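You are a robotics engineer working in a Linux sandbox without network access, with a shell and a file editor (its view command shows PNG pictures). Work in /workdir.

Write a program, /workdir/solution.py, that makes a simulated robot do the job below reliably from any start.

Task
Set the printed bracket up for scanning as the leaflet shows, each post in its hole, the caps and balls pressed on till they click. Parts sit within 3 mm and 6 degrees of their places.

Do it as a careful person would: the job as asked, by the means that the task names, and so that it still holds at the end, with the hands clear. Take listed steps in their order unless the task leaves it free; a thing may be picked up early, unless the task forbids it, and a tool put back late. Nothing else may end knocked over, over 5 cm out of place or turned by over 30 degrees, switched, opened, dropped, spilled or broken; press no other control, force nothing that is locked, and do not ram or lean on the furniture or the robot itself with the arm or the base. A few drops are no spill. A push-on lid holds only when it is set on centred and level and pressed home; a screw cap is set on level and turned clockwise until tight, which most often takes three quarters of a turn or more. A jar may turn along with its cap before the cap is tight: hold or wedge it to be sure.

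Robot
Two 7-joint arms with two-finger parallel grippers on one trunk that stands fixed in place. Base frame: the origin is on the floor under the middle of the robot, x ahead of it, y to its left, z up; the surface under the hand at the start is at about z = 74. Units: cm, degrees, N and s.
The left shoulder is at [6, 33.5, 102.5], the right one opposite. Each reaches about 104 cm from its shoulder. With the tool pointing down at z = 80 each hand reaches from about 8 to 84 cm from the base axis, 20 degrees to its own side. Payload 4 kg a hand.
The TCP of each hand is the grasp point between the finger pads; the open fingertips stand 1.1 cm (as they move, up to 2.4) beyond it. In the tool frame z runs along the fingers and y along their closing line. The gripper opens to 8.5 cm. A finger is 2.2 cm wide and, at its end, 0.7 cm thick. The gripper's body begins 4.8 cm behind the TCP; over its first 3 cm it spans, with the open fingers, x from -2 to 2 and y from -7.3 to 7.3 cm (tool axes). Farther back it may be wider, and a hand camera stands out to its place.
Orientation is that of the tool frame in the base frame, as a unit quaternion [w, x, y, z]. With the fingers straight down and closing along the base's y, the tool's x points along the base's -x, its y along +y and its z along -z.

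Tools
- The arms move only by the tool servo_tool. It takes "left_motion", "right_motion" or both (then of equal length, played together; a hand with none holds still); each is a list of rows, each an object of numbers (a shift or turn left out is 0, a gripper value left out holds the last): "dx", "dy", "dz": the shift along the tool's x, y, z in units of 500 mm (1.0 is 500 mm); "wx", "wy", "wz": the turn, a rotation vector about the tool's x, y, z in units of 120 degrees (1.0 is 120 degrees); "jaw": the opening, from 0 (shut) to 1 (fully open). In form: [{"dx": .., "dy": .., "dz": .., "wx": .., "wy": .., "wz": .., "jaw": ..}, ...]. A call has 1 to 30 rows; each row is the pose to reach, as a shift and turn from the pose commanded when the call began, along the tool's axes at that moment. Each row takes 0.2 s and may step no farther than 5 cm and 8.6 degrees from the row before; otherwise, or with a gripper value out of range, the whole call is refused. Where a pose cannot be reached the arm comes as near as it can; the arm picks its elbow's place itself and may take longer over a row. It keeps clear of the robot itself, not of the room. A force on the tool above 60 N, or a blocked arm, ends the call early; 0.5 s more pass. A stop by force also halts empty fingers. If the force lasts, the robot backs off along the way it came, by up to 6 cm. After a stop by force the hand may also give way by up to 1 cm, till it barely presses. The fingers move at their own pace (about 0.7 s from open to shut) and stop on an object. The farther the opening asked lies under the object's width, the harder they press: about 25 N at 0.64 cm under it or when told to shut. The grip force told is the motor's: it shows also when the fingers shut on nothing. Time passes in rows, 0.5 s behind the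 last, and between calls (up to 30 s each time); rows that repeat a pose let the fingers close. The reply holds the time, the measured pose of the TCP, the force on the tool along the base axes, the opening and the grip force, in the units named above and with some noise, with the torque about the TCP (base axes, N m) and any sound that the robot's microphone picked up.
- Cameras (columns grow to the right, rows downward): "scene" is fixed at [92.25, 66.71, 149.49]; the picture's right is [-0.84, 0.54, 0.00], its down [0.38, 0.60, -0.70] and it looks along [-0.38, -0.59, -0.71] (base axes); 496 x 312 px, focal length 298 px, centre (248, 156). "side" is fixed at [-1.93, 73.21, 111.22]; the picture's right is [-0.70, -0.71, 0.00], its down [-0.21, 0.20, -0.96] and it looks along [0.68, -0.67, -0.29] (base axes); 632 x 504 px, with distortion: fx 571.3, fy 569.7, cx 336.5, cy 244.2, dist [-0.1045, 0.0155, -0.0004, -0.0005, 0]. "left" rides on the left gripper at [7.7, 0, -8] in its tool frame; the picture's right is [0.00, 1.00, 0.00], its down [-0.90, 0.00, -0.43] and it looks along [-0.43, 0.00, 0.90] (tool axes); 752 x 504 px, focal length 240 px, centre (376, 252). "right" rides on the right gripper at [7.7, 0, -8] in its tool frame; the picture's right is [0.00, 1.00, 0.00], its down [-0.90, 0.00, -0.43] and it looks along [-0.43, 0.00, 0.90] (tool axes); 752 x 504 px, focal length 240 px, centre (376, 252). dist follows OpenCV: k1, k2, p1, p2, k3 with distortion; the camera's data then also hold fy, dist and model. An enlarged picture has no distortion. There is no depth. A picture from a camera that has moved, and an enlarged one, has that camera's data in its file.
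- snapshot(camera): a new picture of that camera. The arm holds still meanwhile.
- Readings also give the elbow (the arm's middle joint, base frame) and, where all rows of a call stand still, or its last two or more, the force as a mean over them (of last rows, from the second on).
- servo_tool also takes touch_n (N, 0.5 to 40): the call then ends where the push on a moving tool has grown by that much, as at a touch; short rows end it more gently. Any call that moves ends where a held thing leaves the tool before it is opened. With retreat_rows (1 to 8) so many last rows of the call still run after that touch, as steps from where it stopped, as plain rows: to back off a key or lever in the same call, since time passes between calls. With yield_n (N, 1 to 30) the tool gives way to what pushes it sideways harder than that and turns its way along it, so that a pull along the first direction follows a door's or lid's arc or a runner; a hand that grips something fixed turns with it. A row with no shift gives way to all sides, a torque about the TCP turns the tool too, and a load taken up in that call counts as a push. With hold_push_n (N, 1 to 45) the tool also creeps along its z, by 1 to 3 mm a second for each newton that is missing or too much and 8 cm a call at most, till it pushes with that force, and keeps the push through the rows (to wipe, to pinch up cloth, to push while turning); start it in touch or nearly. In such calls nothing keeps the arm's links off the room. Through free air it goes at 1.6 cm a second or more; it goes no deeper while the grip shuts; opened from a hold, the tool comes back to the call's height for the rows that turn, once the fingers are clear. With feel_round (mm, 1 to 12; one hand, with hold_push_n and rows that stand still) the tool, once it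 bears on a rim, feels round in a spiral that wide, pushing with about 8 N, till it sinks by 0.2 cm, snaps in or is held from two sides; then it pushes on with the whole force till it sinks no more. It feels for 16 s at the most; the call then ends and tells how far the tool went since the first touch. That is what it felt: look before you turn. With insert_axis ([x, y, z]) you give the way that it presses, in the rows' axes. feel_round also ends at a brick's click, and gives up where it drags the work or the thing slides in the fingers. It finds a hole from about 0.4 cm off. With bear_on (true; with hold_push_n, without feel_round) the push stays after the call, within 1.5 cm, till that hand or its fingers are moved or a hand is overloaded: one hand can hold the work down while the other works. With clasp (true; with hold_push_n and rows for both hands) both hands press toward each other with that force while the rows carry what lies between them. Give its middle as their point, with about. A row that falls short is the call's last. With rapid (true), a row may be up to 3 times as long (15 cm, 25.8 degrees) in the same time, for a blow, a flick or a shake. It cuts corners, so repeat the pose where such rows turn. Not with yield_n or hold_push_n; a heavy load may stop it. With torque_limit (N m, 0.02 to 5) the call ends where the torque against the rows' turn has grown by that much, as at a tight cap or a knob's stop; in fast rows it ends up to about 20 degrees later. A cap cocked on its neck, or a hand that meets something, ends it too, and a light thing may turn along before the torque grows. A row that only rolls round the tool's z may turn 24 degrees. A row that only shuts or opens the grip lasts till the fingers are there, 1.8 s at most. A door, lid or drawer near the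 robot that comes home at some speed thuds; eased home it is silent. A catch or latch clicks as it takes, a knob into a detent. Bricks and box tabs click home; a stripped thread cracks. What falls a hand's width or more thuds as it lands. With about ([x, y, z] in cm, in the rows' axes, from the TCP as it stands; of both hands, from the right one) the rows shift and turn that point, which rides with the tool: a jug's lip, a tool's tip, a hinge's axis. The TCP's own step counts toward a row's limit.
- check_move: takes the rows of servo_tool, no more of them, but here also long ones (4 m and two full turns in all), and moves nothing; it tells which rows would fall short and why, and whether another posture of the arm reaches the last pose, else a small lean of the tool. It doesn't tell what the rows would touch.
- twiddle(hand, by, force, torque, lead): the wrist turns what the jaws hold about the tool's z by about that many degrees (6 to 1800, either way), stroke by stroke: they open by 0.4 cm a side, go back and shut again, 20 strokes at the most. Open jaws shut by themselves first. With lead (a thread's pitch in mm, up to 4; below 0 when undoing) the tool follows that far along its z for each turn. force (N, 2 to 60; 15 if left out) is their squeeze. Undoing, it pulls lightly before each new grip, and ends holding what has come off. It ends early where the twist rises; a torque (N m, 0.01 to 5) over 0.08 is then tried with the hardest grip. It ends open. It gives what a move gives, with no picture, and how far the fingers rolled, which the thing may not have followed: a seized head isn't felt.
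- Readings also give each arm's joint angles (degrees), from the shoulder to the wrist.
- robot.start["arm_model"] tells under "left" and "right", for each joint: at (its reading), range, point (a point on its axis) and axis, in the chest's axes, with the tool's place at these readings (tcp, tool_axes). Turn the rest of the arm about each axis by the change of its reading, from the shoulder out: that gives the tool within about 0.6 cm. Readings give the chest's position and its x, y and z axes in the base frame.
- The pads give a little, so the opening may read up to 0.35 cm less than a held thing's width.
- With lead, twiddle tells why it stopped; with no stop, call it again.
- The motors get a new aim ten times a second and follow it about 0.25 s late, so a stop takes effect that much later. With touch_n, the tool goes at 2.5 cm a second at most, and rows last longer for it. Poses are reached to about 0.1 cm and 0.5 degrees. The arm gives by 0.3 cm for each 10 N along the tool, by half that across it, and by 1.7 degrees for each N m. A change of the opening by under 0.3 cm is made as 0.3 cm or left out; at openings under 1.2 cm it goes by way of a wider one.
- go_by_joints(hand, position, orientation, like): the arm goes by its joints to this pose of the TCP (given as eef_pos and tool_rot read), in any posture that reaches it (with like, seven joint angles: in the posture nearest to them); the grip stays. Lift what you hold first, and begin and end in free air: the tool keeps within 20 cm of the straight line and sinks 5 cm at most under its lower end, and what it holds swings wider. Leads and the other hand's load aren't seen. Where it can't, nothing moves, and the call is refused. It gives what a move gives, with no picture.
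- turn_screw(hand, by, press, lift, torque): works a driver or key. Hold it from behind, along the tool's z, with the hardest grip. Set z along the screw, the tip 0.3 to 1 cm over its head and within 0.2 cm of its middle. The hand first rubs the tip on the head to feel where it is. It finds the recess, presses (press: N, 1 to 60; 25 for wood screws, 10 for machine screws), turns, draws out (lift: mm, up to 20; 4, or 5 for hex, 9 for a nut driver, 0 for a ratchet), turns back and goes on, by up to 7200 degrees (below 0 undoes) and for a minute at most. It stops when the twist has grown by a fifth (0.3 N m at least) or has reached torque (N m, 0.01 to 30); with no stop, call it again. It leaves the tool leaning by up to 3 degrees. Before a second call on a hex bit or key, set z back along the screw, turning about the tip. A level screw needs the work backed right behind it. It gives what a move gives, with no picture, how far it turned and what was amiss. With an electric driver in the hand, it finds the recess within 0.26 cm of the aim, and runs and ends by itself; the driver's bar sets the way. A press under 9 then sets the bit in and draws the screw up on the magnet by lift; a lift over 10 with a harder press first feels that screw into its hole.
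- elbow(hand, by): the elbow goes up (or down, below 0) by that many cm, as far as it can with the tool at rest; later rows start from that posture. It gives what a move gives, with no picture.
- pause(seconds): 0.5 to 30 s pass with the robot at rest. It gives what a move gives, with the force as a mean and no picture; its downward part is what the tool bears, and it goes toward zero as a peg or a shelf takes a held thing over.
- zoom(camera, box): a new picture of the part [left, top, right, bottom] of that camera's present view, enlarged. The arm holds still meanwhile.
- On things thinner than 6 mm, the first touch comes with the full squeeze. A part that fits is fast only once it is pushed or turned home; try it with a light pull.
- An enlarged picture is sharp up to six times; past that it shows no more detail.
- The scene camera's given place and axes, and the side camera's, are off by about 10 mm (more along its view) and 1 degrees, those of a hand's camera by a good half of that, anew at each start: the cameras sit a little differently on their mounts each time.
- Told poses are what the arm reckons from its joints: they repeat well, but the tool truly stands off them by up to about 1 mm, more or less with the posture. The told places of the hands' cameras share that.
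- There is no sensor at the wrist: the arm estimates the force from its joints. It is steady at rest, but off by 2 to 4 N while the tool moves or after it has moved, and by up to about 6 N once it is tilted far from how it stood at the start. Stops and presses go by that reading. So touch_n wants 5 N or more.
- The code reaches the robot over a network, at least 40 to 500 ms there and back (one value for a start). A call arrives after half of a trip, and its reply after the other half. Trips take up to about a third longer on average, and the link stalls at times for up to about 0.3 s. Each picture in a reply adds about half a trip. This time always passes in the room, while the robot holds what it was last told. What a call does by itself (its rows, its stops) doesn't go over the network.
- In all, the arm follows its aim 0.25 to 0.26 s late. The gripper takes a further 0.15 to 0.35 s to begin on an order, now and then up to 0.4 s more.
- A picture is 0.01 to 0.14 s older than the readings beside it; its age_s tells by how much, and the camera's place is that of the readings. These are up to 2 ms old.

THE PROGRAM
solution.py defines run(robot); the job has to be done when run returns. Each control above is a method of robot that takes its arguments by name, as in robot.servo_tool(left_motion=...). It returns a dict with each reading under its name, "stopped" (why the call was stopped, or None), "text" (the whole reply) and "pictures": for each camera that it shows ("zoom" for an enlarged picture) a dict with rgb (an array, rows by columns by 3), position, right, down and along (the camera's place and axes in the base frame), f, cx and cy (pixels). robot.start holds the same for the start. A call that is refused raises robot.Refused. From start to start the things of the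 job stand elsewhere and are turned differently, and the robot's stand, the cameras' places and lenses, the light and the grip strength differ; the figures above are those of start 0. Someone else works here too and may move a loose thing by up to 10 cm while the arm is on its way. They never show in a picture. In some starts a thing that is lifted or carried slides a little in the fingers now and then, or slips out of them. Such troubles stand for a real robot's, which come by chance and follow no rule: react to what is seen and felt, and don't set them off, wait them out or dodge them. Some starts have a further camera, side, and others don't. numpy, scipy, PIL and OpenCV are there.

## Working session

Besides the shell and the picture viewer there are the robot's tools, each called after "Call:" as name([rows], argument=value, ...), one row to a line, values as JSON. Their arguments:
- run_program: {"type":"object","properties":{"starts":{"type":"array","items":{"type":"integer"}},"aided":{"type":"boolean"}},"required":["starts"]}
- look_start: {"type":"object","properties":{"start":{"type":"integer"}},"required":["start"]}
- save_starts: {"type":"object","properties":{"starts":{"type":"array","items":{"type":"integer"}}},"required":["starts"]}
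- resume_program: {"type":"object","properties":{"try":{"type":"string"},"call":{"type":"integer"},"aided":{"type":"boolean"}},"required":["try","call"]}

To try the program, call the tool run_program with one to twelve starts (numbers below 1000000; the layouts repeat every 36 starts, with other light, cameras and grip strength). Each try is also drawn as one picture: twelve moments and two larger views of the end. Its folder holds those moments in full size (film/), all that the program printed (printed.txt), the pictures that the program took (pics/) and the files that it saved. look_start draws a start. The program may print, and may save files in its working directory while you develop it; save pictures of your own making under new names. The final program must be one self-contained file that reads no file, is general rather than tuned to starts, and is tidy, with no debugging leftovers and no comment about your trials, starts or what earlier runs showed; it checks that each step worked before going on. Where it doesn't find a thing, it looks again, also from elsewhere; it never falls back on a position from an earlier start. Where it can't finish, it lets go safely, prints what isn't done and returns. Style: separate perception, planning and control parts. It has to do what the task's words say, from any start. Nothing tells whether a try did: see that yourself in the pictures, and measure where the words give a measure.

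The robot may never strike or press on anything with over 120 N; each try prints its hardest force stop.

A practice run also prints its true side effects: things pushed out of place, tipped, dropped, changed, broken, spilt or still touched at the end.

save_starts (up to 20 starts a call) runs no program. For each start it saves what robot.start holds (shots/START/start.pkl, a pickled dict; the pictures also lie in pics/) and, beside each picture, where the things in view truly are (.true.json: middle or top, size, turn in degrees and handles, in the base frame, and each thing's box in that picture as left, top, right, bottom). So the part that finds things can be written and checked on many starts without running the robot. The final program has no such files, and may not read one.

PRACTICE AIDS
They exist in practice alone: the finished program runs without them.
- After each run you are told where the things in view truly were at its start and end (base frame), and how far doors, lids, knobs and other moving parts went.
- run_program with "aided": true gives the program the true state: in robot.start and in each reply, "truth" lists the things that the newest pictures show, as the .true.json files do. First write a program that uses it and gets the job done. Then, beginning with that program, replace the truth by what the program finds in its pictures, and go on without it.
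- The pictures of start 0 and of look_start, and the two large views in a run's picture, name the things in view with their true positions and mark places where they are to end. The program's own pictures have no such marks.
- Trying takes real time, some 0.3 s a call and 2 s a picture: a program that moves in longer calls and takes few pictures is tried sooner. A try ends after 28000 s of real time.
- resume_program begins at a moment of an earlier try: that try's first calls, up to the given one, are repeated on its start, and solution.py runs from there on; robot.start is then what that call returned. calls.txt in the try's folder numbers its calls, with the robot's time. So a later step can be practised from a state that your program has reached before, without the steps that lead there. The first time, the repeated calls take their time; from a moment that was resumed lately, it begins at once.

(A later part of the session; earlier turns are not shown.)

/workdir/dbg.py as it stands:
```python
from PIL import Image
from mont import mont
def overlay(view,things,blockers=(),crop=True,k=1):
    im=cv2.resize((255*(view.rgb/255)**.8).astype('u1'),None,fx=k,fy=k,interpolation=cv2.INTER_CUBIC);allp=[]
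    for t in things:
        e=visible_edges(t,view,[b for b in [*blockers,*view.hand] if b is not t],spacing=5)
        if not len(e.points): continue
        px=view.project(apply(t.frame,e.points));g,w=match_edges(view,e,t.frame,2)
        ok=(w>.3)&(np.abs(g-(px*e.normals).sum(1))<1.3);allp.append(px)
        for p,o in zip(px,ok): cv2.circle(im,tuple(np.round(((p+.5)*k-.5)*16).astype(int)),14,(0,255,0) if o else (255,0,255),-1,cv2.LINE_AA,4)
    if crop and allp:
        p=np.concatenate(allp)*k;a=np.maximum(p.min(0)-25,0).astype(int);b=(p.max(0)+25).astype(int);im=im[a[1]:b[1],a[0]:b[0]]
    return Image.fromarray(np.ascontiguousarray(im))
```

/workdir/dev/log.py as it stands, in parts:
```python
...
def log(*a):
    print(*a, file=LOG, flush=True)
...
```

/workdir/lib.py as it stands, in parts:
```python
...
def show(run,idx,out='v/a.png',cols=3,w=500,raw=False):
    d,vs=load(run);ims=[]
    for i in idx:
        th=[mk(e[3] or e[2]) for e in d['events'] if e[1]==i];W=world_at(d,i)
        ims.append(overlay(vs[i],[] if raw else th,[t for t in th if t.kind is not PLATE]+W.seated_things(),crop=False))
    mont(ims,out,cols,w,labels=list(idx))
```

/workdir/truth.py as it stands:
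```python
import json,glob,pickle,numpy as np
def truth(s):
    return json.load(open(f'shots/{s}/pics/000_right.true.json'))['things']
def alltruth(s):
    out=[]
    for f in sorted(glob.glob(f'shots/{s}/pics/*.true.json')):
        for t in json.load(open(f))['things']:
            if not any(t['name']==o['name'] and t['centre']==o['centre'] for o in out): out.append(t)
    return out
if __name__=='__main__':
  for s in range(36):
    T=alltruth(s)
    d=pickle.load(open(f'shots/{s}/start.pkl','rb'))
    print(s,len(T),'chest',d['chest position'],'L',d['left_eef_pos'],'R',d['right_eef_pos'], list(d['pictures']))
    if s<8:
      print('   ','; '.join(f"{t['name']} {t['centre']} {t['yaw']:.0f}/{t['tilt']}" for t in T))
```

Call:
run_program(starts=[0,1,2])

```text
start 0: the program ran to its end; ended at 693 s after 267 calls; force stops 0; side effects: none; picture: runs/010_start0/film.png
truly, at the start (base frame, cm): hole plate middle [62.9, -1.2, 75.0], turned -94.0 degrees; rest post middle [68.7, 47.0, 76.1], turned -120.0 degrees; rest post middle [87.3, 21.6, 76.1], turned -54.0 degrees; rest post middle [43.1, 19.5, 76.1], turned 137.0 degrees; clamp post middle [39.9, 6.3, 76.9], turned 137.0 degrees; clamp post middle [69.2, 32.3, 76.9], turned 14.0 degrees; printed bracket middle [86.6, 34.3, 75.7], turned -109.0 degrees; clamp strap middle [69.8, -22.2, 74.5], turned 125.0 degrees; long stem middle [56.3, -24.4, 79.2], turned -84.0 degrees; long stem middle [57.2, -33.5, 79.2], turned -84.0 degrees; short stem middle [65.9, -31.2, 76.5], turned -167.0 degrees; target drum middle [47.4, -45.3, 75.9], turned -125.0 degrees; clamp cap middle [64.8, 17.3, 74.8], turned -154.0 degrees; clamp cap middle [59.1, 45.1, 74.8], turned -146.0 degrees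; reference ball middle [48.2, -26.0, 75.3], turned -151.0 degrees; reference ball middle [52.5, -18.4, 75.3], turned -79.0 degrees
truly, at the end (base frame, cm): hole plate middle [62.9, -1.2, 75.0], turned -94.0 degrees; rest post middle [61.1, 3.1, 76.9], turned -169.0 degrees; rest post middle [69.2, -1.6, 76.9], turned -88.0 degrees; rest post middle [60.6, -5.3, 76.9], turned 74.0 degrees; clamp post middle [64.7, -5.5, 77.7], turned 58.0 degrees; clamp post middle [65.2, 2.9, 77.7], turned -51.0 degrees; printed bracket middle [64.9, -1.3, 79.5], turned -93.0 degrees; clamp strap middle [65.0, -1.3, 79.1], turned -94.0 degrees; long stem middle [60.3, -9.5, 79.4], turned -73.0 degrees; long stem middle [57.2, -33.5, 79.2], turned -84.0 degrees; short stem middle [56.9, 3.4, 77.3], turned -111.0 degrees; target drum middle [68.7, -10.0, 76.7], turned -38.0 degrees; clamp cap middle [65.2, 2.9, 80.4], turned 171.0 degrees; clamp cap middle [64.7, -5.5, 80.4], turned 122.0 degrees; reference ball middle [48.2, -26.0, 75.3], turned -151.0 degrees; reference ball middle [52.5, -18.4, 75.3], turned -79.0 degrees
long stem: there is no way to take a long stem
long stem: there is no way to take a long stem
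long stem: there is no way to take a long stem
long stem: there is no way to take a long stem
seated 12 real 1115

start 1: the program ran to its end; ended at 588 s after 291 calls; force stops 0; side effects: sc target is still touched; picture: runs/010_start1/film.png
truly, at the start (base frame, cm): hole plate middle [65.6, -7.4, 75.0], turned -83.0 degrees; rest post middle [59.1, 8.4, 76.1], turned -18.0 degrees; rest post middle [51.3, 32.8, 76.1], turned -78.0 degrees; rest post middle [47.2, -1.8, 76.1], turned 125.0 degrees; clamp post middle [80.7, 40.8, 76.9], turned -143.0 degrees; clamp post middle [42.2, 0.3, 76.9], turned 152.0 degrees; printed bracket middle [72.9, 21.5, 75.7], turned -154.0 degrees; clamp strap middle [71.8, -37.0, 74.5], turned 8.0 degrees; long stem middle [56.0, -25.5, 79.2], turned -87.0 degrees; long stem middle [56.4, -34.7, 79.2], turned -87.0 degrees; short stem middle [68.9, -48.9, 76.5], turned 166.0 degrees; target drum middle [67.0, -25.2, 75.9], turned 71.0 degrees; clamp cap middle [79.8, -8.9, 74.8], turned -180.0 degrees; clamp cap middle [65.5, 8.2, 74.8], turned -160.0 degrees; reference ball middle [48.7, -37.3, 75.3], turned 59.0 degrees; reference ball middle [46.3, -9.8, 75.3], turned 177.0 degrees
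truly, at the end (base frame, cm): hole plate middle [65.6, -7.4, 75.0], turned -83.0 degrees; rest post middle [63.0, -3.4, 76.9], turned -41.0 degrees; rest post middle [71.9, -6.6, 76.9], turned -162.0 degrees; rest post middle [64.0, -11.8, 76.9], turned 63.0 degrees; clamp post middle [68.2, -11.3, 77.7], turned 163.0 degrees; clamp post middle [67.2, -2.9, 77.7], turned 137.0 degrees; printed bracket middle [67.6, -7.2, 79.5], turned -83.0 degrees; clamp strap middle [69.4, -6.5, 79.1], turned 122.0 degrees; long stem middle [56.0, -25.5, 79.2], turned -87.0 degrees; long stem middle [56.4, -34.7, 79.2], turned -87.0 degrees; short stem middle [68.9, -48.9, 76.5], turned 166.0 degrees; target drum middle [72.9, -14.9, 83.7], turned 82.0 degrees; clamp cap middle [68.2, -11.3, 80.4], turned 143.0 degrees; clamp cap middle [67.2, -2.9, 80.4], turned -169.0 degrees; reference ball middle [48.7, -37.3, 75.3], turned 59.0 degrees; reference ball middle [46.3, -9.8, 75.3], turned 177.0 degrees
rest post: the rest post is not in the fingers
cap: the cap did not go into its seat
cap: the cap did not go into its seat
cap: the cap did not go into its seat
cap: the cap does not show in the fingers
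cap: the cap does not show in the fingers
target drum: the target drum did not go into its seat
target drum: the target drum did not go into its seat
target drum: the target drum did not go into its seat
target drum: the target drum did not go into its seat
seated 9 real 968

start 2: the program ran to its end; ended at 629 s after 237 calls; force stops 0; side effects: none; picture: runs/010_start2/film.png
truly, at the start (base frame, cm): hole plate middle [40.8, 9.6, 75.0], turned -87.0 degrees; rest post middle [63.4, 40.5, 76.1], turned 14.0 degrees; rest post middle [73.4, 35.3, 76.1], turned 78.0 degrees; rest post middle [65.4, 29.0, 76.1], turned -178.0 degrees; clamp post middle [42.7, 34.1, 76.9], turned 89.0 degrees; clamp post middle [64.4, 13.8, 76.9], turned 71.0 degrees; printed bracket middle [83.9, 49.8, 75.7], turned -176.0 degrees; clamp strap middle [67.5, -22.5, 74.5], turned 75.0 degrees; long stem middle [58.1, -6.8, 79.2], turned -100.0 degrees; long stem middle [56.5, -15.9, 79.2], turned -100.0 degrees; short stem middle [72.6, -4.1, 76.5], turned -137.0 degrees; target drum middle [57.0, 12.8, 75.9], turned -60.0 degrees; clamp cap middle [58.0, 19.6, 74.8], turned -30.0 degrees; clamp cap middle [69.0, 35.0, 74.8], turned -40.0 degrees; reference ball middle [57.8, -26.8, 75.3], turned 56.0 degrees; reference ball middle [54.4, 0.9, 75.3], turned -106.0 degrees
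truly, at the end (base frame, cm): hole plate middle [40.8, 9.6, 75.0], turned -87.0 degrees; rest post middle [38.9, 5.3, 76.9], turned -43.0 degrees; rest post middle [47.1, 9.9, 76.9], turned 51.0 degrees; rest post middle [38.5, 13.7, 76.9], turned -131.0 degrees; clamp post middle [43.1, 5.5, 77.7], turned 66.0 degrees; clamp post middle [42.7, 13.9, 77.7], turned 83.0 degrees; printed bracket middle [42.7, 9.7, 79.5], turned -87.0 degrees; clamp strap middle [42.8, 9.7, 79.1], turned 93.0 degrees; long stem middle [58.1, -6.8, 79.2], turned -100.0 degrees; long stem middle [56.5, -15.9, 79.2], turned -100.0 degrees; short stem middle [34.3, 13.5, 77.3], turned -44.0 degrees; target drum middle [47.5, 1.6, 76.7], turned -42.0 degrees; clamp cap middle [43.1, 5.5, 80.4], turned -71.0 degrees; clamp cap middle [42.7, 13.9, 80.4], turned -103.0 degrees; reference ball middle [57.8, -26.8, 75.3], turned 56.0 degrees; reference ball middle [54.4, 0.9, 75.3], turned -106.0 degrees
long stem: there is no way to take a long stem
long stem: there is no way to take a long stem
long stem: there is no way to take a long stem
long stem: there is no way to take a long stem
seated 11 real 1169
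```

```bash
cd /workdir; sed -n '/SEAT 5 /,$p' runs/010_start0/log.txt | grep -v "^  view" | cut -c1-200 | head -150
```

```text
SEAT 5 bracket real 361
  way left cost1.0 tilt20 at[83.01 35.27 77.77] open5.8 
    t275 r n22  at[ 37.79 -51.9  101.96] e[-0.21  0.1  -0.04] r0.3 w2.69 g0.0 F[0.1, 1.4, -0.4]
    t280 l n21  at[82.98 35.28 84.69] e[-0.03  0.01 -0.08] r0.3 w5.81 g0.1 F[0.1, 1.3, -1.6]
  refind bracket [83.39 35.37 74.8 ] [ 0.04  0.01 -0.  ] rot[ 0.    0.   -0.01] merit0.94/0.94
  refind bracket [83.42 35.38 74.8 ] [ 0.01 -0.    0.  ] rot[0.   0.   0.05] merit0.85/0.85
    t282 l n2  at[83.09 35.2  83.27] e[ 0.03 -0.08 -0.  ] r0.3 w5.81 g0.0 F[0.3, -0.4, -1.0]
    t285 l n4 {'touch_n': 8.0} at[82.98 35.34 77.72] e[-0.08  0.06 -0.05] r0.4 w5.76 g0.1 F[0.1, 0.1, -0.9]
  refind bracket [83.43 35.38 74.81] [-0.01 -0.    0.  ] rot[ 0.    0.   -0.01] merit0.91/0.91
    t288 l n4  at[83.01 35.39 77.79] e[0.03 0.05 0.07] r0.4 w4.01 g24.5 F[1.9, 0.6, -0.3]
    t289 l n4  at[83.05 35.33 80.78] e[ 0.04 -0.06 -0.01] r0.0 w4.01 g24.8 F[0.3, 1.3, -2.0]
    t296 l n30  at[61.11 -1.35 84.63] e[-0.06  0.07 -0.12] r0.2 w4.01 g24.8 F[0.0, 1.1, -0.5]
  refind hole plate [62.9  -1.31 75.97] [-0.01  0.14  0.04] rot[-0.    0.    0.17] merit0.65/0.65
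  in hand bracket [0.03 0.02 0.  ] rot[-0.24 -0.18  0.22] sup0.93/0.94
  plate [-0.   -0.02  0.02] rot[0.04 0.05 0.01] sup0.97
    t298 l n3  at[61.12 -1.3  83.14] e[-0.    0.02  0.04] r0.2 w4.01 g24.6 F[2.0, 1.2, 0.2]
    t302 l n16 {'touch_n': 16} at[61.18 -1.33 81.58] e[ 0.06 -0.01  0.88] r0.5 w4.01 g25.2 F[-3.8, 2.1, 12.0]
  in hand bracket [ 0.   -0.   -0.02] rot[ 0.05 -0.21  0.02] sup0.89/0.89
  plate [ 0.02 -0.02  0.  ] rot[-0.01  0.02  0.06] sup0.95
    t305 l n4  at[61.16 -1.32 81.6 ] e[-0.02  0.01  0.02] r0.1 w4.92 g0.1 F[-0.1, 0.4, -1.4]
    t307 l n6  at[61.11 -1.36 87.72] e[-0.05 -0.04 -0.88] r0.0 w4.92 g0.1 F[0.3, 1.1, -1.2]
SEAT 6 strap real 413
  way right cost0.3 tilt0 at[ 67.41 -18.77  76.68] open3.8 
    t313 l n23  at[ 38.17  52.06 101.93] e[ 0.17  0.06 -0.07] r0.4 w4.92 g0.0 F[0.6, 0.5, -0.9]
    t318 r n20  at[ 67.35 -18.73  83.88] e[-0.06  0.04  0.2 ] r0.5 w3.79 g0.2 F[-1.0, -0.4, -0.7]
  refind strap [ 69.8  -22.22  74.5 ] [-0.09 -0.02 -0.  ] rot[0.   0.   0.01] merit0.94/0.94
  refind strap [ 69.71 -22.24  74.49] [-0.01  0.02 -0.02] rot[0.   0.   0.05] merit0.91/0.91
    t319 r n2  at[ 67.35 -18.76  82.1 ] e[ 0.05  0.02 -0.06] r0.2 w3.79 g0.1 F[-0.6, 0.1, -0.5]
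    t322 r n4 {'touch_n': 8.0} at[ 67.32 -18.82  76.68] e[ 0.02 -0.04  0.02] r0.3 w3.79 g0.1 F[-0.8, 0.3, -0.3]
  refind strap [ 69.7  -22.22  74.48] [ 0.04 -0.01 -0.03] rot[ 0.    0.   -0.05] merit0.90/0.90
    t325 r n4  at[ 67.35 -18.83  76.72] e[ 0.03 -0.01  0.04] r0.5 w1.99 g24.9 F[-0.5, 0.4, -0.4]
    t326 r n4  at[ 67.3  -18.83  79.74] e[-0.05  0.    0.02] r0.1 w1.99 g25.1 F[0.4, 0.8, -3.1]
    t334 r n32  at[64.71 -5.41 85.52] e[-0.01  0.05  0.03] r0.2 w1.99 g25.0 F[-0.1, -0.7, -1.5]
  refind hole plate [62.89 -1.18 76.01] [ 0.02 -0.09 -0.  ] rot[ 0.   -0.   -0.12] merit0.58/0.58
  in hand strap [0.01 0.02 0.02] rot[ 0.01 -0.39 -0.29] sup0.91/0.91
  plate [0. 0. 0.] rot[ 0.05  0.03 -0.01] sup0.97
    t336 r n3  at[64.67 -5.63 83.74] e[-0.02 -0.05 -0.04] r0.2 w1.99 g24.9 F[0.6, 0.0, -1.0]
    t341 r n22 {'touch_n': 16} at[64.75 -5.59 81.34] e[ 0.06 -0.01  0.86] r0.3 w1.99 g24.5 F[-4.5, -1.6, 11.8]
  in hand strap [0.   0.   0.02] rot[ 0.02 -0.18  0.17] sup0.88/0.88
  plate [ 0.01 -0.03 -0.02] rot[0.04 0.02 0.04] sup0.92
    t344 r n4  at[64.75 -5.6  81.34] e[ 0.   -0.01  0.  ] r0.2 w2.95 g0.1 F[-1.1, 0.4, 0.5]
    t346 r n6  at[64.62 -5.58 87.52] e[-0.13  0.02 -0.82] r0.3 w2.95 g0.1 F[0.0, 1.3, -1.9]
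SEAT 7 cap real 479
  way left cost0.0 tilt0 at[64.73 17.33 76.69] open4.0 
    t351 r n22  at[ 38.05 -51.94 102.14] e[0.05 0.06 0.14] r0.2 w2.95 g0.1 F[-0.9, 0.3, -0.3]
    t356 l n19  at[64.87 17.42 83.92] e[0.14 0.09 0.23] r0.6 w4.01 g0.1 F[-1.1, 0.6, -0.1]
  refind cap [64.73 17.33 74.8 ] [ 0.01 -0.   -0.  ] rot[0. 0. 0.] merit0.82/0.82
  refind cap [64.74 17.33 74.8 ] [-0.01 -0.01 -0.02] rot[0. 0. 0.] merit0.82/0.82
    t358 l n2  at[64.73 17.31 82.23] e[-0.   -0.01  0.05] r0.3 w4.01 g0.1 F[-0.1, 0.8, -1.9]
    t361 l n4 {'touch_n': 8.0} at[64.7  17.31 76.62] e[-0.03 -0.01 -0.06] r0.1 w4.01 g0.0 F[1.2, 1.3, 0.6]
  refind cap [64.73 17.32 74.78] [-0.01  0.    0.  ] rot[0. 0. 0.] merit0.77/0.77
    t363 l n4  at[64.72 17.3  76.65] e[ 0.02 -0.01  0.03] r0.1 w2.21 g24.7 F[1.0, 1.2, 0.6]
    t365 l n4  at[64.76 17.32 79.64] e[ 0.04  0.02 -0.01] r0.0 w2.21 g24.8 F[0.0, -0.1, -1.3]
    t368 l n11  at[65.26  2.75 85.41] e[ 0.01 -0.04  0.03] r0.5 w2.21 g25.0 F[0.4, 1.3, -1.3]
  refind hole plate [62.9  -1.27 76.01] [-0.04  0.05  0.  ] rot[0.   0.   0.25] merit0.66/0.66
  in hand cap [-0.    0.02  0.01] rot[-0.06 -0.22  0.05] sup0.67/0.42
  plate [-0.   -0.01  0.  ] rot[-0.    0.   -0.06] sup0.82
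    t370 l n3  at[65.19  2.95 83.7 ] e[-0.    0.09  0.01] r0.6 w2.21 g24.4 F[0.0, 1.2, -0.3]
    t374 l n16 {'touch_n': 16} at[65.37  2.77 82.39] e[ 0.18 -0.09  1.1 ] r0.6 w2.21 g24.9 F[-1.8, 2.4, 14.3]
    t377 l n13 {'touch_n': 32} at[65.46  2.81 82.1 ] e[0.09 0.04 1.66] r0.3 w2.21 g24.8 F[-8.6, 6.4, 35.7] heard: snap
  in hand cap [-0.07 -0.   -0.2 ] rot[ 0.02 -0.42  0.11] sup0.85/0.74
  plate [0.02 0.02 0.02] rot[-0.01  0.01 -0.12] sup0.80
    t380 l n4  at[65.44  2.83 82.11] e[-0.02  0.02  0.01] r0.1 w3.12 g0.1 F[0.7, 2.0, 0.2]
    t382 l n6  at[65.26  2.78 86.32] e[-0.18 -0.05 -2.79] r0.7 w3.07 g0.1 F[-0.2, -0.3, -0.5]
SEAT 8 cap real 551
  way left cost0.4 tilt10 at[59.09 44.88 76.85] open4.0 
    t388 l n22  at[58.97 44.92 83.8 ] e[-0.12  0.04 -0.05] r0.3 w4.01 g0.1 F[0.1, 0.7, -1.1]
  refind cap [59.09 45.11 74.8 ] [-0.03  0.   -0.  ] rot[0. 0. 0.] merit0.74/0.74
  refind cap [59.06 45.11 74.8 ] [-0.01  0.   -0.  ] rot[0. 0. 0.] merit0.62/0.62
    t390 l n2  at[59.1  44.86 82.36] e[ 0.05 -0.03  0.02] r0.3 w4.01 g0.1 F[-0.1, 0.0, -0.5]
    t393 l n4 {'touch_n': 8.0} at[59.05 44.91 76.82] e[-0.    0.02 -0.02] r0.3 w4.01 g0.0 F[-0.4, 0.4, -0.6]
  refind cap [59.05 45.11 74.8 ] [ 0.05 -0.04 -0.02] rot[0. 0. 0.] merit0.63/0.63
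    t395 l n4  at[59.06 44.91 76.85] e[0.01 0.   0.03] r0.2 w2.21 g25.0 F[-0.5, 0.4, -0.6]
    t397 l n4  at[59.08 44.88 79.88] e[ 0.02 -0.03  0.03] r0.0 w2.21 g24.5 F[0.3, 0.2, -1.1]
    t402 l n23  at[64.46 -5.51 85.6 ] e[-0.08  0.01  0.01] r0.0 w2.21 g24.4 F[1.0, 1.0, -0.4]
  refind hole plate [62.86 -1.21 76.02] [0.03 0.03 0.02] rot[ 0.    0.   -0.09] merit0.66/0.66
  found cap[62.7  4.6 77.2]/90 missing []
  in hand cap [-0.01  0.01  0.01] rot[ 0.03 -0.43 -0.15] sup0.80/0.81
  plate [ 0.03 -0.02  0.05] rot[ 0.    0.04 -0.  ] sup0.86
    t405 l n3  at[64.47 -5.52 83.93] e[-0.12 -0.02 -0.03] r0.2 w2.21 g24.1 F[-0.3, -0.4, -0.7]
    t408 l n16 {'touch_n': 16} at[64.78 -5.58 82.58] e[ 0.19 -0.08  1.02] r0.6 w2.21 g25.1 F[-2.5, 2.7, 11.1]
    t412 l n13 {'touch_n': 32} at[64.89 -5.58 82.2 ] e[0.11 0.   1.57] r0.3 w2.21 g25.3 F[-7.2, 6.0, 30.4] heard: snap
  in hand cap [-0.15  0.01 -0.13] rot[ 0.12 -0.42  0.12] sup0.74/0.71
  plate [ 0.02 -0.02 -0.02] rot[-0.    0.01 -0.07] sup0.79
    t415 l n4  at[64.85 -5.57 82.21] e[-0.04  0.01  0.01] r0.3 w3.12 g0.1 F[1.6, 0.7, -1.1]
    t417 l n6  at[64.7  -5.44 86.6 ] e[-0.15  0.13 -2.61] r0.6 w3.12 g0.0 F[-1.4, 0.6, -1.1]
SEAT 9 target drum real 625
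  way right cost0.3 tilt10 at[ 47.55 -45.23  78.09] open4.8 
    t423 l n25  at[ 37.91  51.92 102.19] e[-0.09 -0.08  0.19] r0.1 w3.12 g0.0 F[0.5, 0.6, 0.1]
    t426 r n10  at[ 47.56 -45.27  85.05] e[ 0.01 -0.04 -0.04] r0.3 w4.75 g0.0 F[0.3, -0.8, 0.5]
  refind target drum [ 47.36 -45.33  76.  ] [ 0.04 -0.09 -0.  ] rot[0. 0. 0.] merit0.83/0.83
  refind target drum [ 47.4  -45.42  75.99] [0.01 0.01 0.  ] rot[0. 0. 0.] merit0.85/0.85
    t428 r n2  at[ 47.61 -45.29  83.63] e[0.02 0.02 0.04] r0.5 w4.75 g0.0 F[0.9, -0.4, -0.3]
    t431 r n4 {'touch_n': 8.0} at[ 47.62 -45.29  78.08] e[ 0.03  0.02 -0.01] r0.5 w4.75 g0.1 F[1.1, -0.2, -0.3]
  refind target drum [ 47.41 -45.42  76.  ] [-0.02 -0.04 -0.01] rot[0. 0. 0.] merit0.83/0.83
    t433 r n4  at[ 47.65 -45.29  78.05] e[ 0.03  0.   -0.03] r0.2 w3.0 g25.1 F[1.7, 0.0, 0.4]
    t434 r n4  at[ 47.64 -45.29  81.08] e[-0.01  0.    0.03] r0.0 w3.0 g25.5 F[0.1, -1.1, -1.9]
    t440 r n25  at[68.48 -9.68 82.  ] e[-0.05  0.   -0.1 ] r0.3 w3.0 g24.9 F[0.9, 0.7, -1.3]
  refind hole plate [62.9  -1.18 76.03] [ 0.08 -0.07 -0.04] rot[ 0.   -0.   -0.12] merit0.57/0.57
  in hand target drum [-0.01  0.04  0.01] rot[-0.41 -0.01  0.19] sup0.81/0.78
  plate [ 0.   -0.02 -0.03] rot[ 0.01  0.01 -0.02] sup0.96
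    t443 r n3  at[68.55 -9.72 80.32] e[-0.01  0.06 -0.02] r0.2 w3.0 g24.7 F[1.0, 0.6, -2.3]
    t447 r n16 {'touch_n': 16} at[68.6  -9.77 78.82] e[0.04 0.01 0.88] r0.4 w3.0 g24.8 F[-2.6, -1.6, 11.8]
  in hand target drum [ 0.01 -0.   -0.01] rot[-0.11  0.05  0.02] sup0.62/0.62
  plate [-0.02 -0.03 -0.06] rot[-0.    0.02  0.12] sup0.91
    t450 r n4  at[68.6  -9.78 78.83] e[ 0.   -0.01  0.01] r0.3 w3.89 g0.2 F[1.9, 0.2, -0.7]
    t452 r n6  at[68.49 -9.76 85.  ] e[-0.11  0.02 -0.83] r0.0 w3.89 g0.1 F[1.9, -0.9, -1.0]
SEAT 10 short stem real 674
  way right cost0.1 tilt0 at[ 65.84 -31.2   78.42] open3.1 
    t456 r n12  at[ 65.82 -31.24  85.38] e[-0.02 -0.04 -0.04] r0.2 w3.07 g0.0 F[0.3, 0.3, 0.1]
  refind short stem [ 65.84 -31.2   76.9 ] [ 0.03 -0.06 -0.  ] rot[0. 0. 0.] merit0.74/0.74
  refind short stem [ 65.87 -31.26  76.9 ] [ 0.01 -0.01 -0.01] rot[0. 0. 0.] merit0.82/0.82
    t458 r n2  at[ 65.94 -31.22  83.95] e[0.06 0.05 0.04] r0.4 w3.07 g0.1 F[-1.1, 1.6, -0.5]
    t461 r n4 {'touch_n': 8.0} at[ 65.84 -31.36  78.42] e[-0.04 -0.09  0.01] r0.1 w3.07 g0.1 F[-1.2, 0.7, 0.6]
  refind short stem [ 65.88 -31.27  76.89] [ 0.02 -0.04  0.  ] rot[0. 0. 0.] merit0.55/0.55
    t463 r n4  at[ 65.85 -31.35  78.45] e[0.01 0.01 0.03] r0.0 w1.27 g24.8 F[-1.1, 0.7, 0.6]
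    t465 r n4  at[ 65.86 -31.27  81.44] e[ 0.01  0.08 -0.01] r0.0 w1.27 g24.4 F[-0.6, -1.0, 0.5]
    t469 r n18  at[56.87  3.23 82.36] e[-0.12 -0.08 -0.09] r0.1 w1.27 g24.8 F[0.3, 0.7, -0.4]
  refind hole plate [62.98 -1.25 75.99] [-0.06 -0.03 -0.01] rot[ 0.   -0.   -0.03] merit0.70/0.70
  refind cap [62.72  4.56 77.15] GONE merit0.12/0.19
  in hand short stem [-0.31  0.06  0.41] rot[0.19 3.83 0.11] sup0.55/0.76
  plate [-0.01 -0.01 -0.08] rot[-0.03  0.03  0.02] sup0.90
    t471 r n4  at[56.62  3.62 82.89] e[0.03 0.05 0.07] r0.2 w1.27 g25.1 F[0.1, 1.2, -1.3]
  refind hole plate [62.92 -1.28 75.98] [-0.02 -0.01 -0.  ] rot[-0.   -0.   -0.01] merit0.65/0.65
  in hand short stem [-0.01  0.    0.01] rot[ 0.27 -0.17  0.03] sup0.67/0.61
  plate [0.02 0.01 0.02] rot[-0.    0.02  0.  ] sup0.91
    t473 r n3  at[56.6   3.51 81.14] e[ 0.02 -0.06 -0.02] r0.2 w1.27 g25.0 F[-0.5, -1.0, -0.2]
    t477 r n16 {'touch_n': 16} at[56.71  3.44 79.29] e[ 0.13 -0.13  0.53] r0.3 w1.27 g25.7 F[-1.9, -3.6, 7.2]
  in hand short stem [-0.01  0.    0.01] rot[-0.2   0.2   0.15] sup0.66/0.60
  plate [ 0.   -0.01 -0.02] rot[-0.01  0.01 -0.16] sup0.89
    t480 r n4  at[56.71  3.43 79.3 ] e[ 0.   -0.01  0.01] r0.1 w2.16 g0.0 F[-1.0, 0.9, -1.1]
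    t482 r n6  at[56.61  3.6  85.8 ] e[-0.1   0.17 -0.5 ] r0.8 w2.16 g0.1 F[1.5, 1.7, -0.2]
SEAT 11 long stem real 726
  way right cost0.0 tilt0 at[ 57.16 -33.58  81.32] open3.1 
    t487 r n16  at[ 57.   -33.6   88.38] e[-0.16 -0.02  0.06] r0.4 w3.07 g0.1 F[-1.5, 0.8, -0.6]
  refind long stem [ 57.16 -33.58  80.  ] GONE merit0.00/0.00
  refind long stem [ 56.28 -24.42  80.  ] GONE merit0.00/0.05
  found long stem[ 59.1 -31.6  79.4]/0 missing ['long stem']
  way right cost0.0 tilt0 at[ 59.11 -31.58  80.72] open3.1 
    t489 r n6  at[ 59.12 -31.58  87.67] e[ 0.01  0.   -0.05] r0.4 w3.07 g0.0 F[0.3, 0.5, 0.2]
  refind long stem [ 59.11 -31.58  79.4 ] GONE merit0.20/0.19
  found long stem[ 55.5 -36.2  74.8]/93 missing ['long stem']
  way right cost5.2 tilt45 at[ 54.92 -36.9   78.57] open3.1 
    t500 r n41  at[ 54.84 -36.86  85.51] e[-0.08  0.04 -0.06] r0.2 w3.07 g0.1 F[-1.6, 0.8, 0.6]
  refind long stem [ 55.52 -36.18  74.81] GONE merit0.00/0.00
  found long stem[ 57.4 -33.4  80. ]/0 long stem[ 56.5 -24.1  80. ]/0 missing []
  way right cost0.0 tilt0 at[ 56.5  -24.06  81.32] open3.1 
    t507 r n25  at[ 56.55 -24.04  88.39] e[0.05 0.02 0.07] r0.4 w3.05 g0.1 F[-1.4, -0.2, 0.8]
  refind long stem [ 56.5  -24.06  80.  ] [-0.2  -0.37 -0.  ] rot[0. 0. 0.] merit0.55/0.55
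  refind long stem [ 56.31 -24.43  80.  ] [ 0.01 -0.01  0.01] rot[0. 0. 0.] merit0.40/0.25
```

```bash
cd /workdir; grep -v "^  view" runs/010_start1/log.txt | cut -c1-190 | grep -B6 -A14 "not in the fingers"; echo ......; sed -n '/SEAT 6 /,$p' runs/010_start1/log.txt | cut -c1-190 | head -62
```

```text
    t132 r n2  at[47.17 -1.76 83.48] e[ 0.01 -0.02  0.04] r0.4 w4.04 g0.0 F[0.9, 1.1, 1.6]
    t135 r n4 {'touch_n': 8.0} at[47.12 -1.78 77.9 ] e[-0.04 -0.04 -0.04] r0.3 w4.04 g0.0 F[-0.9, -0.4, 1.3]
  refind rest post [47.16 -1.74 76.1 ] [ 0.04  0.02 -0.01] rot[0. 0. 0.] merit0.74/0.73
    t137 r n4  at[47.14 -1.77 77.94] e[0.02 0.01 0.04] r0.0 w2.2 g37.8 F[-0.7, -0.3, 1.7]
    t138 r n4  at[47.21 -1.8  80.94] e[ 0.07 -0.03  0.  ] r0.1 w2.2 g37.9 F[-0.8, -1.5, 0.6]
    t143 r n16  at[ 63.98 -11.63  81.95] e[-0.01  0.11  0.01] r0.5 w0.0 g27.6 F[-2.2, -3.9, 1.9] stopped in row 16 : the held thing left the tool
PRINT rest post: the rest post is not in the fingers
    t145 r n4  at[ 63.98 -11.63  81.95] e[0. 0. 0.] r0.0 w1.48 g0.0 F[-2.1, -3.9, 1.4]
    t146 r n5  at[ 63.98 -11.61  88.98] e[0.   0.02 0.03] r0.0 w1.48 g0.0 F[-0.9, -0.8, -0.1]
  found rest post[ 63.9 -11.8  78.1]/0 missing []
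SEAT 1 rest post real 193
  way right cost0.0 tilt0 at[ 63.87 -11.79  79.93] open4.0 
    t149 r n5  at[ 63.89 -11.88  86.9 ] e[ 0.02 -0.09 -0.03] r0.3 w4.0 g0.1 F[-0.9, -2.0, -0.1]
  refind rest post [ 63.87 -11.79  78.09] [ 0.06 -0.04 -0.  ] rot[0. 0. 0.] merit0.69/0.69
  refind rest post [ 63.93 -11.83  78.09] [-0.    0.02 -0.  ] rot[0. 0. 0.] merit0.60/0.60
    t151 r n2  at[ 63.94 -11.71  85.42] e[ 0.01  0.11 -0.01] r0.3 w4.0 g0.0 F[-0.2, -0.6, 1.0]
    t154 r n4 {'touch_n': 8.0} at[ 63.94 -11.93  79.86] e[ 0.01 -0.11 -0.07] r0.3 w4.0 g0.1 F[-0.2, -1.8, -0.6]
  refind rest post [ 63.93 -11.82  78.09] [ 0.06  0.12 -0.  ] rot[0. 0. 0.] merit0.44/0.44
    t157 r n4  at[ 63.96 -11.91  79.91] e[0.02 0.02 0.05] r0.5 w2.2 g37.8 F[-0.9, -0.2, 0.2]
    t158 r n4  at[ 63.93 -11.85  82.89] e[-0.03  0.06 -0.02] r0.1 w2.2 g37.8 F[0.7, -1.8, -0.4]
    t160 r n5  at[ 63.86 -11.96  81.94] e[-0.01 -0.08  0.03] r0.1 w2.2 g38.2 F[0.6, -2.2, -0.5]
......
SEAT 6 strap real 446
  way right cost0.3 tilt0 at[ 67.61 -37.5   76.68] open3.8 
    t328 l n26  at[ 38.24  52.04 102.29] e[0.24 0.04 0.29] r0.4 w4.88 g0.0 F[-0.7, -1.4, -1.3]
    t332 r n17  at[ 67.68 -37.51  83.82] e[ 0.07 -0.01  0.14] r0.3 w3.76 g0.0 F[1.6, -1.4, 0.2]
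  view 62 r f240
  refind strap [ 71.77 -36.91  74.49] [ 0.03  0.01 -0.  ] rot[ 0.    0.   -0.02] merit0.93/0.93
  view 63 r f618
  refind strap [ 71.8  -36.89  74.49] [ 0.    0.   -0.02] rot[0.   0.   0.12] merit0.91/0.91
    t334 r n2  at[ 67.66 -37.49  82.17] e[ 0.02 -0.    0.01] r0.5 w3.76 g0.1 F[0.8, -0.4, 1.4]
    t337 r n4 {'touch_n': 8.0} at[ 67.62 -37.48  76.6 ] e[-0.02  0.01 -0.06] r0.2 w3.76 g0.1 F[0.8, -2.9, 1.3]
  view 64 r f401
  refind strap [ 71.8  -36.89  74.47] [ 0.04 -0.01 -0.02] rot[ 0.    0.   -0.04] merit0.91/0.91
    t340 r n4  at[ 67.64 -37.48  76.63] e[0.02 0.   0.03] r0.1 w2.0 g37.4 F[0.8, -2.7, 1.7]
    t341 r n4  at[ 67.67 -37.53  79.63] e[ 0.03 -0.05  0.  ] r0.1 w2.0 g37.3 F[0.2, -1.7, -1.3]
    t346 r n21  at[ 67.97 -11.36  85.42] e[-0.04 -0.01  0.06] r0.3 w2.0 g37.8 F[0.1, -2.8, -1.5]
  view 65 r f240
  refind hole plate [65.44 -7.38 75.98] [0.1  0.07 0.01] rot[0.   0.   0.14] merit0.57/0.57
  view 66 r f354
  in hand strap [0.02 0.02 0.03] rot[ 0.1  -0.55  0.19] sup0.91/0.91
  plate [-0.  0.  0.] rot[-0.03  0.03  0.01] sup0.99
    t348 r n3  at[ 68.17 -11.3   83.66] e[ 0.05  0.01 -0.  ] r0.1 w2.0 g38.0 F[1.4, 0.0, 0.7]
    t354 r n22 {'touch_n': 16} at[ 68.17 -11.31  81.23] e[ 0.05 -0.    0.87] r0.1 w2.0 g38.1 F[-3.6, -5.1, 11.7]
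  view 67 r f352
  in hand strap [0.01 0.   0.02] rot[ 0.03 -0.32  0.06] sup0.89/0.89
  plate [ 0.02  0.01 -0.02] rot[-0.08  0.03 -0.05] sup0.99
    t356 r n4  at[ 68.16 -11.32  81.24] e[-0.01 -0.01  0.01] r0.2 w2.96 g0.0 F[0.0, -3.6, 0.6]
    t358 r n6  at[ 68.05 -11.34  87.38] e[-0.11 -0.02 -0.86] r0.3 w2.96 g0.1 F[-1.0, 0.4, 0.4]
  view 68 r f517
SEAT 7 cap real 503
  way right cost0.3 tilt10 at[65.4   7.96 76.85] open4.0 
    t362 r n10  at[65.36  7.96 83.83] e[-0.04 -0.   -0.02] r0.2 w4.04 g0.1 F[-0.6, 0.2, 0.2]
  view 69 r f240
  refind cap [65.4   8.19 74.8 ] [ 0.07  0.03 -0.  ] rot[0. 0. 0.] merit0.81/0.81
  view 70 r f1442
  refind cap [65.47  8.22 74.8 ] [ 0.    0.02 -0.  ] rot[0. 0. 0.] merit0.62/0.63
    t364 r n2  at[65.48  8.   82.34] e[ 0.01 -0.01 -0.01] r0.2 w4.04 g0.1 F[-1.7, -1.2, 1.2]
    t367 r n4 {'touch_n': 8.0} at[65.45  8.08 76.88] e[-0.02  0.07  0.03] r0.4 w4.04 g0.1 F[-0.1, -1.0, 2.4]
  view 71 r f1188
  refind cap [65.47  8.24 74.8 ] [ 0.01 -0.04 -0.03] rot[0. 0. 0.] merit0.73/0.73
    t370 r n4  at[65.42  8.1  76.86] e[-0.03  0.02 -0.02] r0.1 w2.2 g37.8 F[-0.2, -1.1, 2.4]
    t371 r n4  at[65.45  8.08 79.87] e[ 0.03 -0.02  0.01] r0.0 w2.2 g37.9 F[-1.9, -2.1, -0.1]
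    t374 r n9  at[67.08 -2.99 85.53] e[-0.01 -0.01 -0.05] r0.3 w2.2 g38.1 F[-0.9, -0.1, 0.3]
  view 72 r f240
  refind hole plate [65.54 -7.31 75.99] [0.04 0.   0.01] rot[ 0.   -0.    0.05] merit0.61/0.61
  found cap[ 30.3 -18.5  75.1]/90 missing []
  view 73 r f811
  in hand cap [-0.02  0.03  0.06] rot[ 0.05 -0.59 -0.05] sup0.73/0.70
  plate [-0.    0.    0.01] rot[ 0.    0.02 -0.01] sup0.96
    t376 r n3  at[67.06 -3.   84.04] e[-0.04 -0.02  0.07] r0.4 w2.2 g38.3 F[-0.9, -1.4, 0.8]
    t380 r n16 {'touch_n': 16} at[67.28 -2.9  82.62] e[0.18 0.08 1.05] r0.4 w2.2 g38.2 F[-2.4, -4.2, 13.5]
    t384 r n13 {'touch_n': 32} at[67.46 -2.67 82.22] e[0.18 0.23 1.55] r0.9 w2.2 g37.6 F[-6.5, -3.5, 33.1] heard: snap
  view 74 r f812
  in hand cap [-0.14  0.01 -0.22] rot[ 0.02 -0.02  0.06] sup0.48/0.48
  plate [ 0.03  0.01 -0.02] rot[-0.   -0.    0.02] sup0.86
PRINT cap: the cap did not go into its seat
    t386 r n5  at[67.24 -2.85 86.55] e[-0.22 -0.18 -2.67] r1.2 w2.2 g37.2 F[-0.6, -2.6, -1.1]
  view 75 r f240
SEAT 7 cap real 557
    t388 r n6  at[67.18 -2.85 85.52] e[ 0.   -0.04  0.05] r0.2 w2.2 g37.6 F[0.9, -0.5, -0.3]
  view 76 r f240
  refind hole plate [65.58 -7.31 76.01] [ 0.01 -0.    0.01] rot[-0.    0.   -0.11] merit0.64/0.64
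  view 77 r f804
```

View /workdir/runs/010_start1/film/11_588s.png

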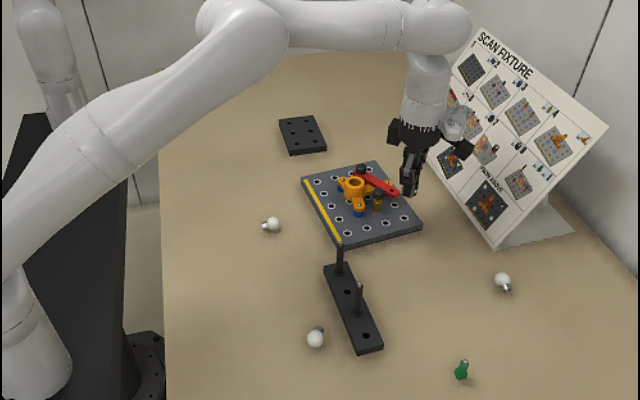

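```bash
cd /workdir; sed -n '/SEAT 11 /,$p' runs/010_start0/log.txt | cut -c1-170 | grep -E "view|refind|found|way|in hand|SEAT" | head -60 | tr '\n' '|' | sed 's/|  view/\n view/g' | cut -c1-330; python - <<'EOF'
exec(open('/workdir/lib.py').read())
import re
t=open('runs/010_start0/log.txt').read().split('SEAT 11')[1];idx=[int(i) for i in re.findall(r'view (\d+)',t)][:9]
show('010_start0',idx,w=430,cols=3,raw=True)
EOF
```

```text
SEAT 11 long stem real 726|  way right cost0.0 tilt0 at[ 57.16 -33.58  81.32] open3.1 
 view 91 r f240|  refind long stem [ 57.16 -33.58  80.  ] GONE merit0.00/0.00|  refind long stem [ 56.28 -24.42  80.  ] GONE merit0.00/0.05|  found long stem[ 59.1 -31.6  79.4]/0 missing ['long stem']|  way right cost0.0 tilt0 at[ 59.11 -31.58  80.72] open3.1 
 view 92 r f240|  refind long stem [ 59.11 -31.58  79.4 ] GONE merit0.20/0.19|  found long stem[ 55.5 -36.2  74.8]/93 missing ['long stem']|  way right cost5.2 tilt45 at[ 54.92 -36.9   78.57] open3.1 
 view 93 r f240|  refind long stem [ 55.52 -36.18  74.81] GONE merit0.00/0.00|  found long stem[ 57.4 -33.4  80. ]/0 long stem[ 56.5 -24.1  80. ]/0 missing []|  way right cost0.0 tilt0 at[ 56.5  -24.06  81.32] open3.1 
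 view 94 r f240|  refind long stem [ 56.5  -24.06  80.  ] [-0.2  -0.37 -0.  ] rot[0. 0. 0.] merit0.55/0.55
 view 95 r f1212|  refind long stem [ 56.31 -24.43  80.  ] [ 0.01 -0.01  0.01] rot[0. 0. 0.] merit0.40/0.25
 view 96 r f626|  refind long stem [ 56.32 -24.44  80.  ] [-0.05 -0.04 -0.02] rot[0. 0. 0.] merit0.66/0.66
 view 97 r f240|  refind hole plate [62.9  -1.29 75.98] [-0.01 -0.03 -0.  ] rot[ 0.   -0.   -0.05] merit0.64/0.64
 view 98 r f500|  in hand long stem [-0.02  0.04  0.02] rot[-0.02  0.07 -0.02] sup0.48/0.53
 view 99 r f524|  in hand long stem [-0.01  0.    0.01] rot[-0.    0.07 -0.01] sup0.37/0.38
 view 100 r f923|SEAT 12 long stem real 789|  way right cost0.7 tilt10 at[ 57.3 -33.2  81.3] open3.1 
 view 101 r f240|  refind long stem [ 57.36 -33.42  80.  ] GONE merit0.00/0.04
 view 102 l f240
 view 103 r f240|  found long stem[62.1 -6.3 76.8]/93 missing []|  way None|PRINT long stem: there is no way to take a long stem
 view 104 r f240|SEAT 12 long stem real 890|  way None|PRINT long stem: there is no way to take a long stem
 view 105 r f240|SEAT 12 long stem real 964|  way None|PRINT long stem: there is no way to take a long stem
 view 106 r f240|SEAT 12 long stem real 1037|  way None|PRINT long stem: there is no way to take a long stem
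 view 107 r f240|
```

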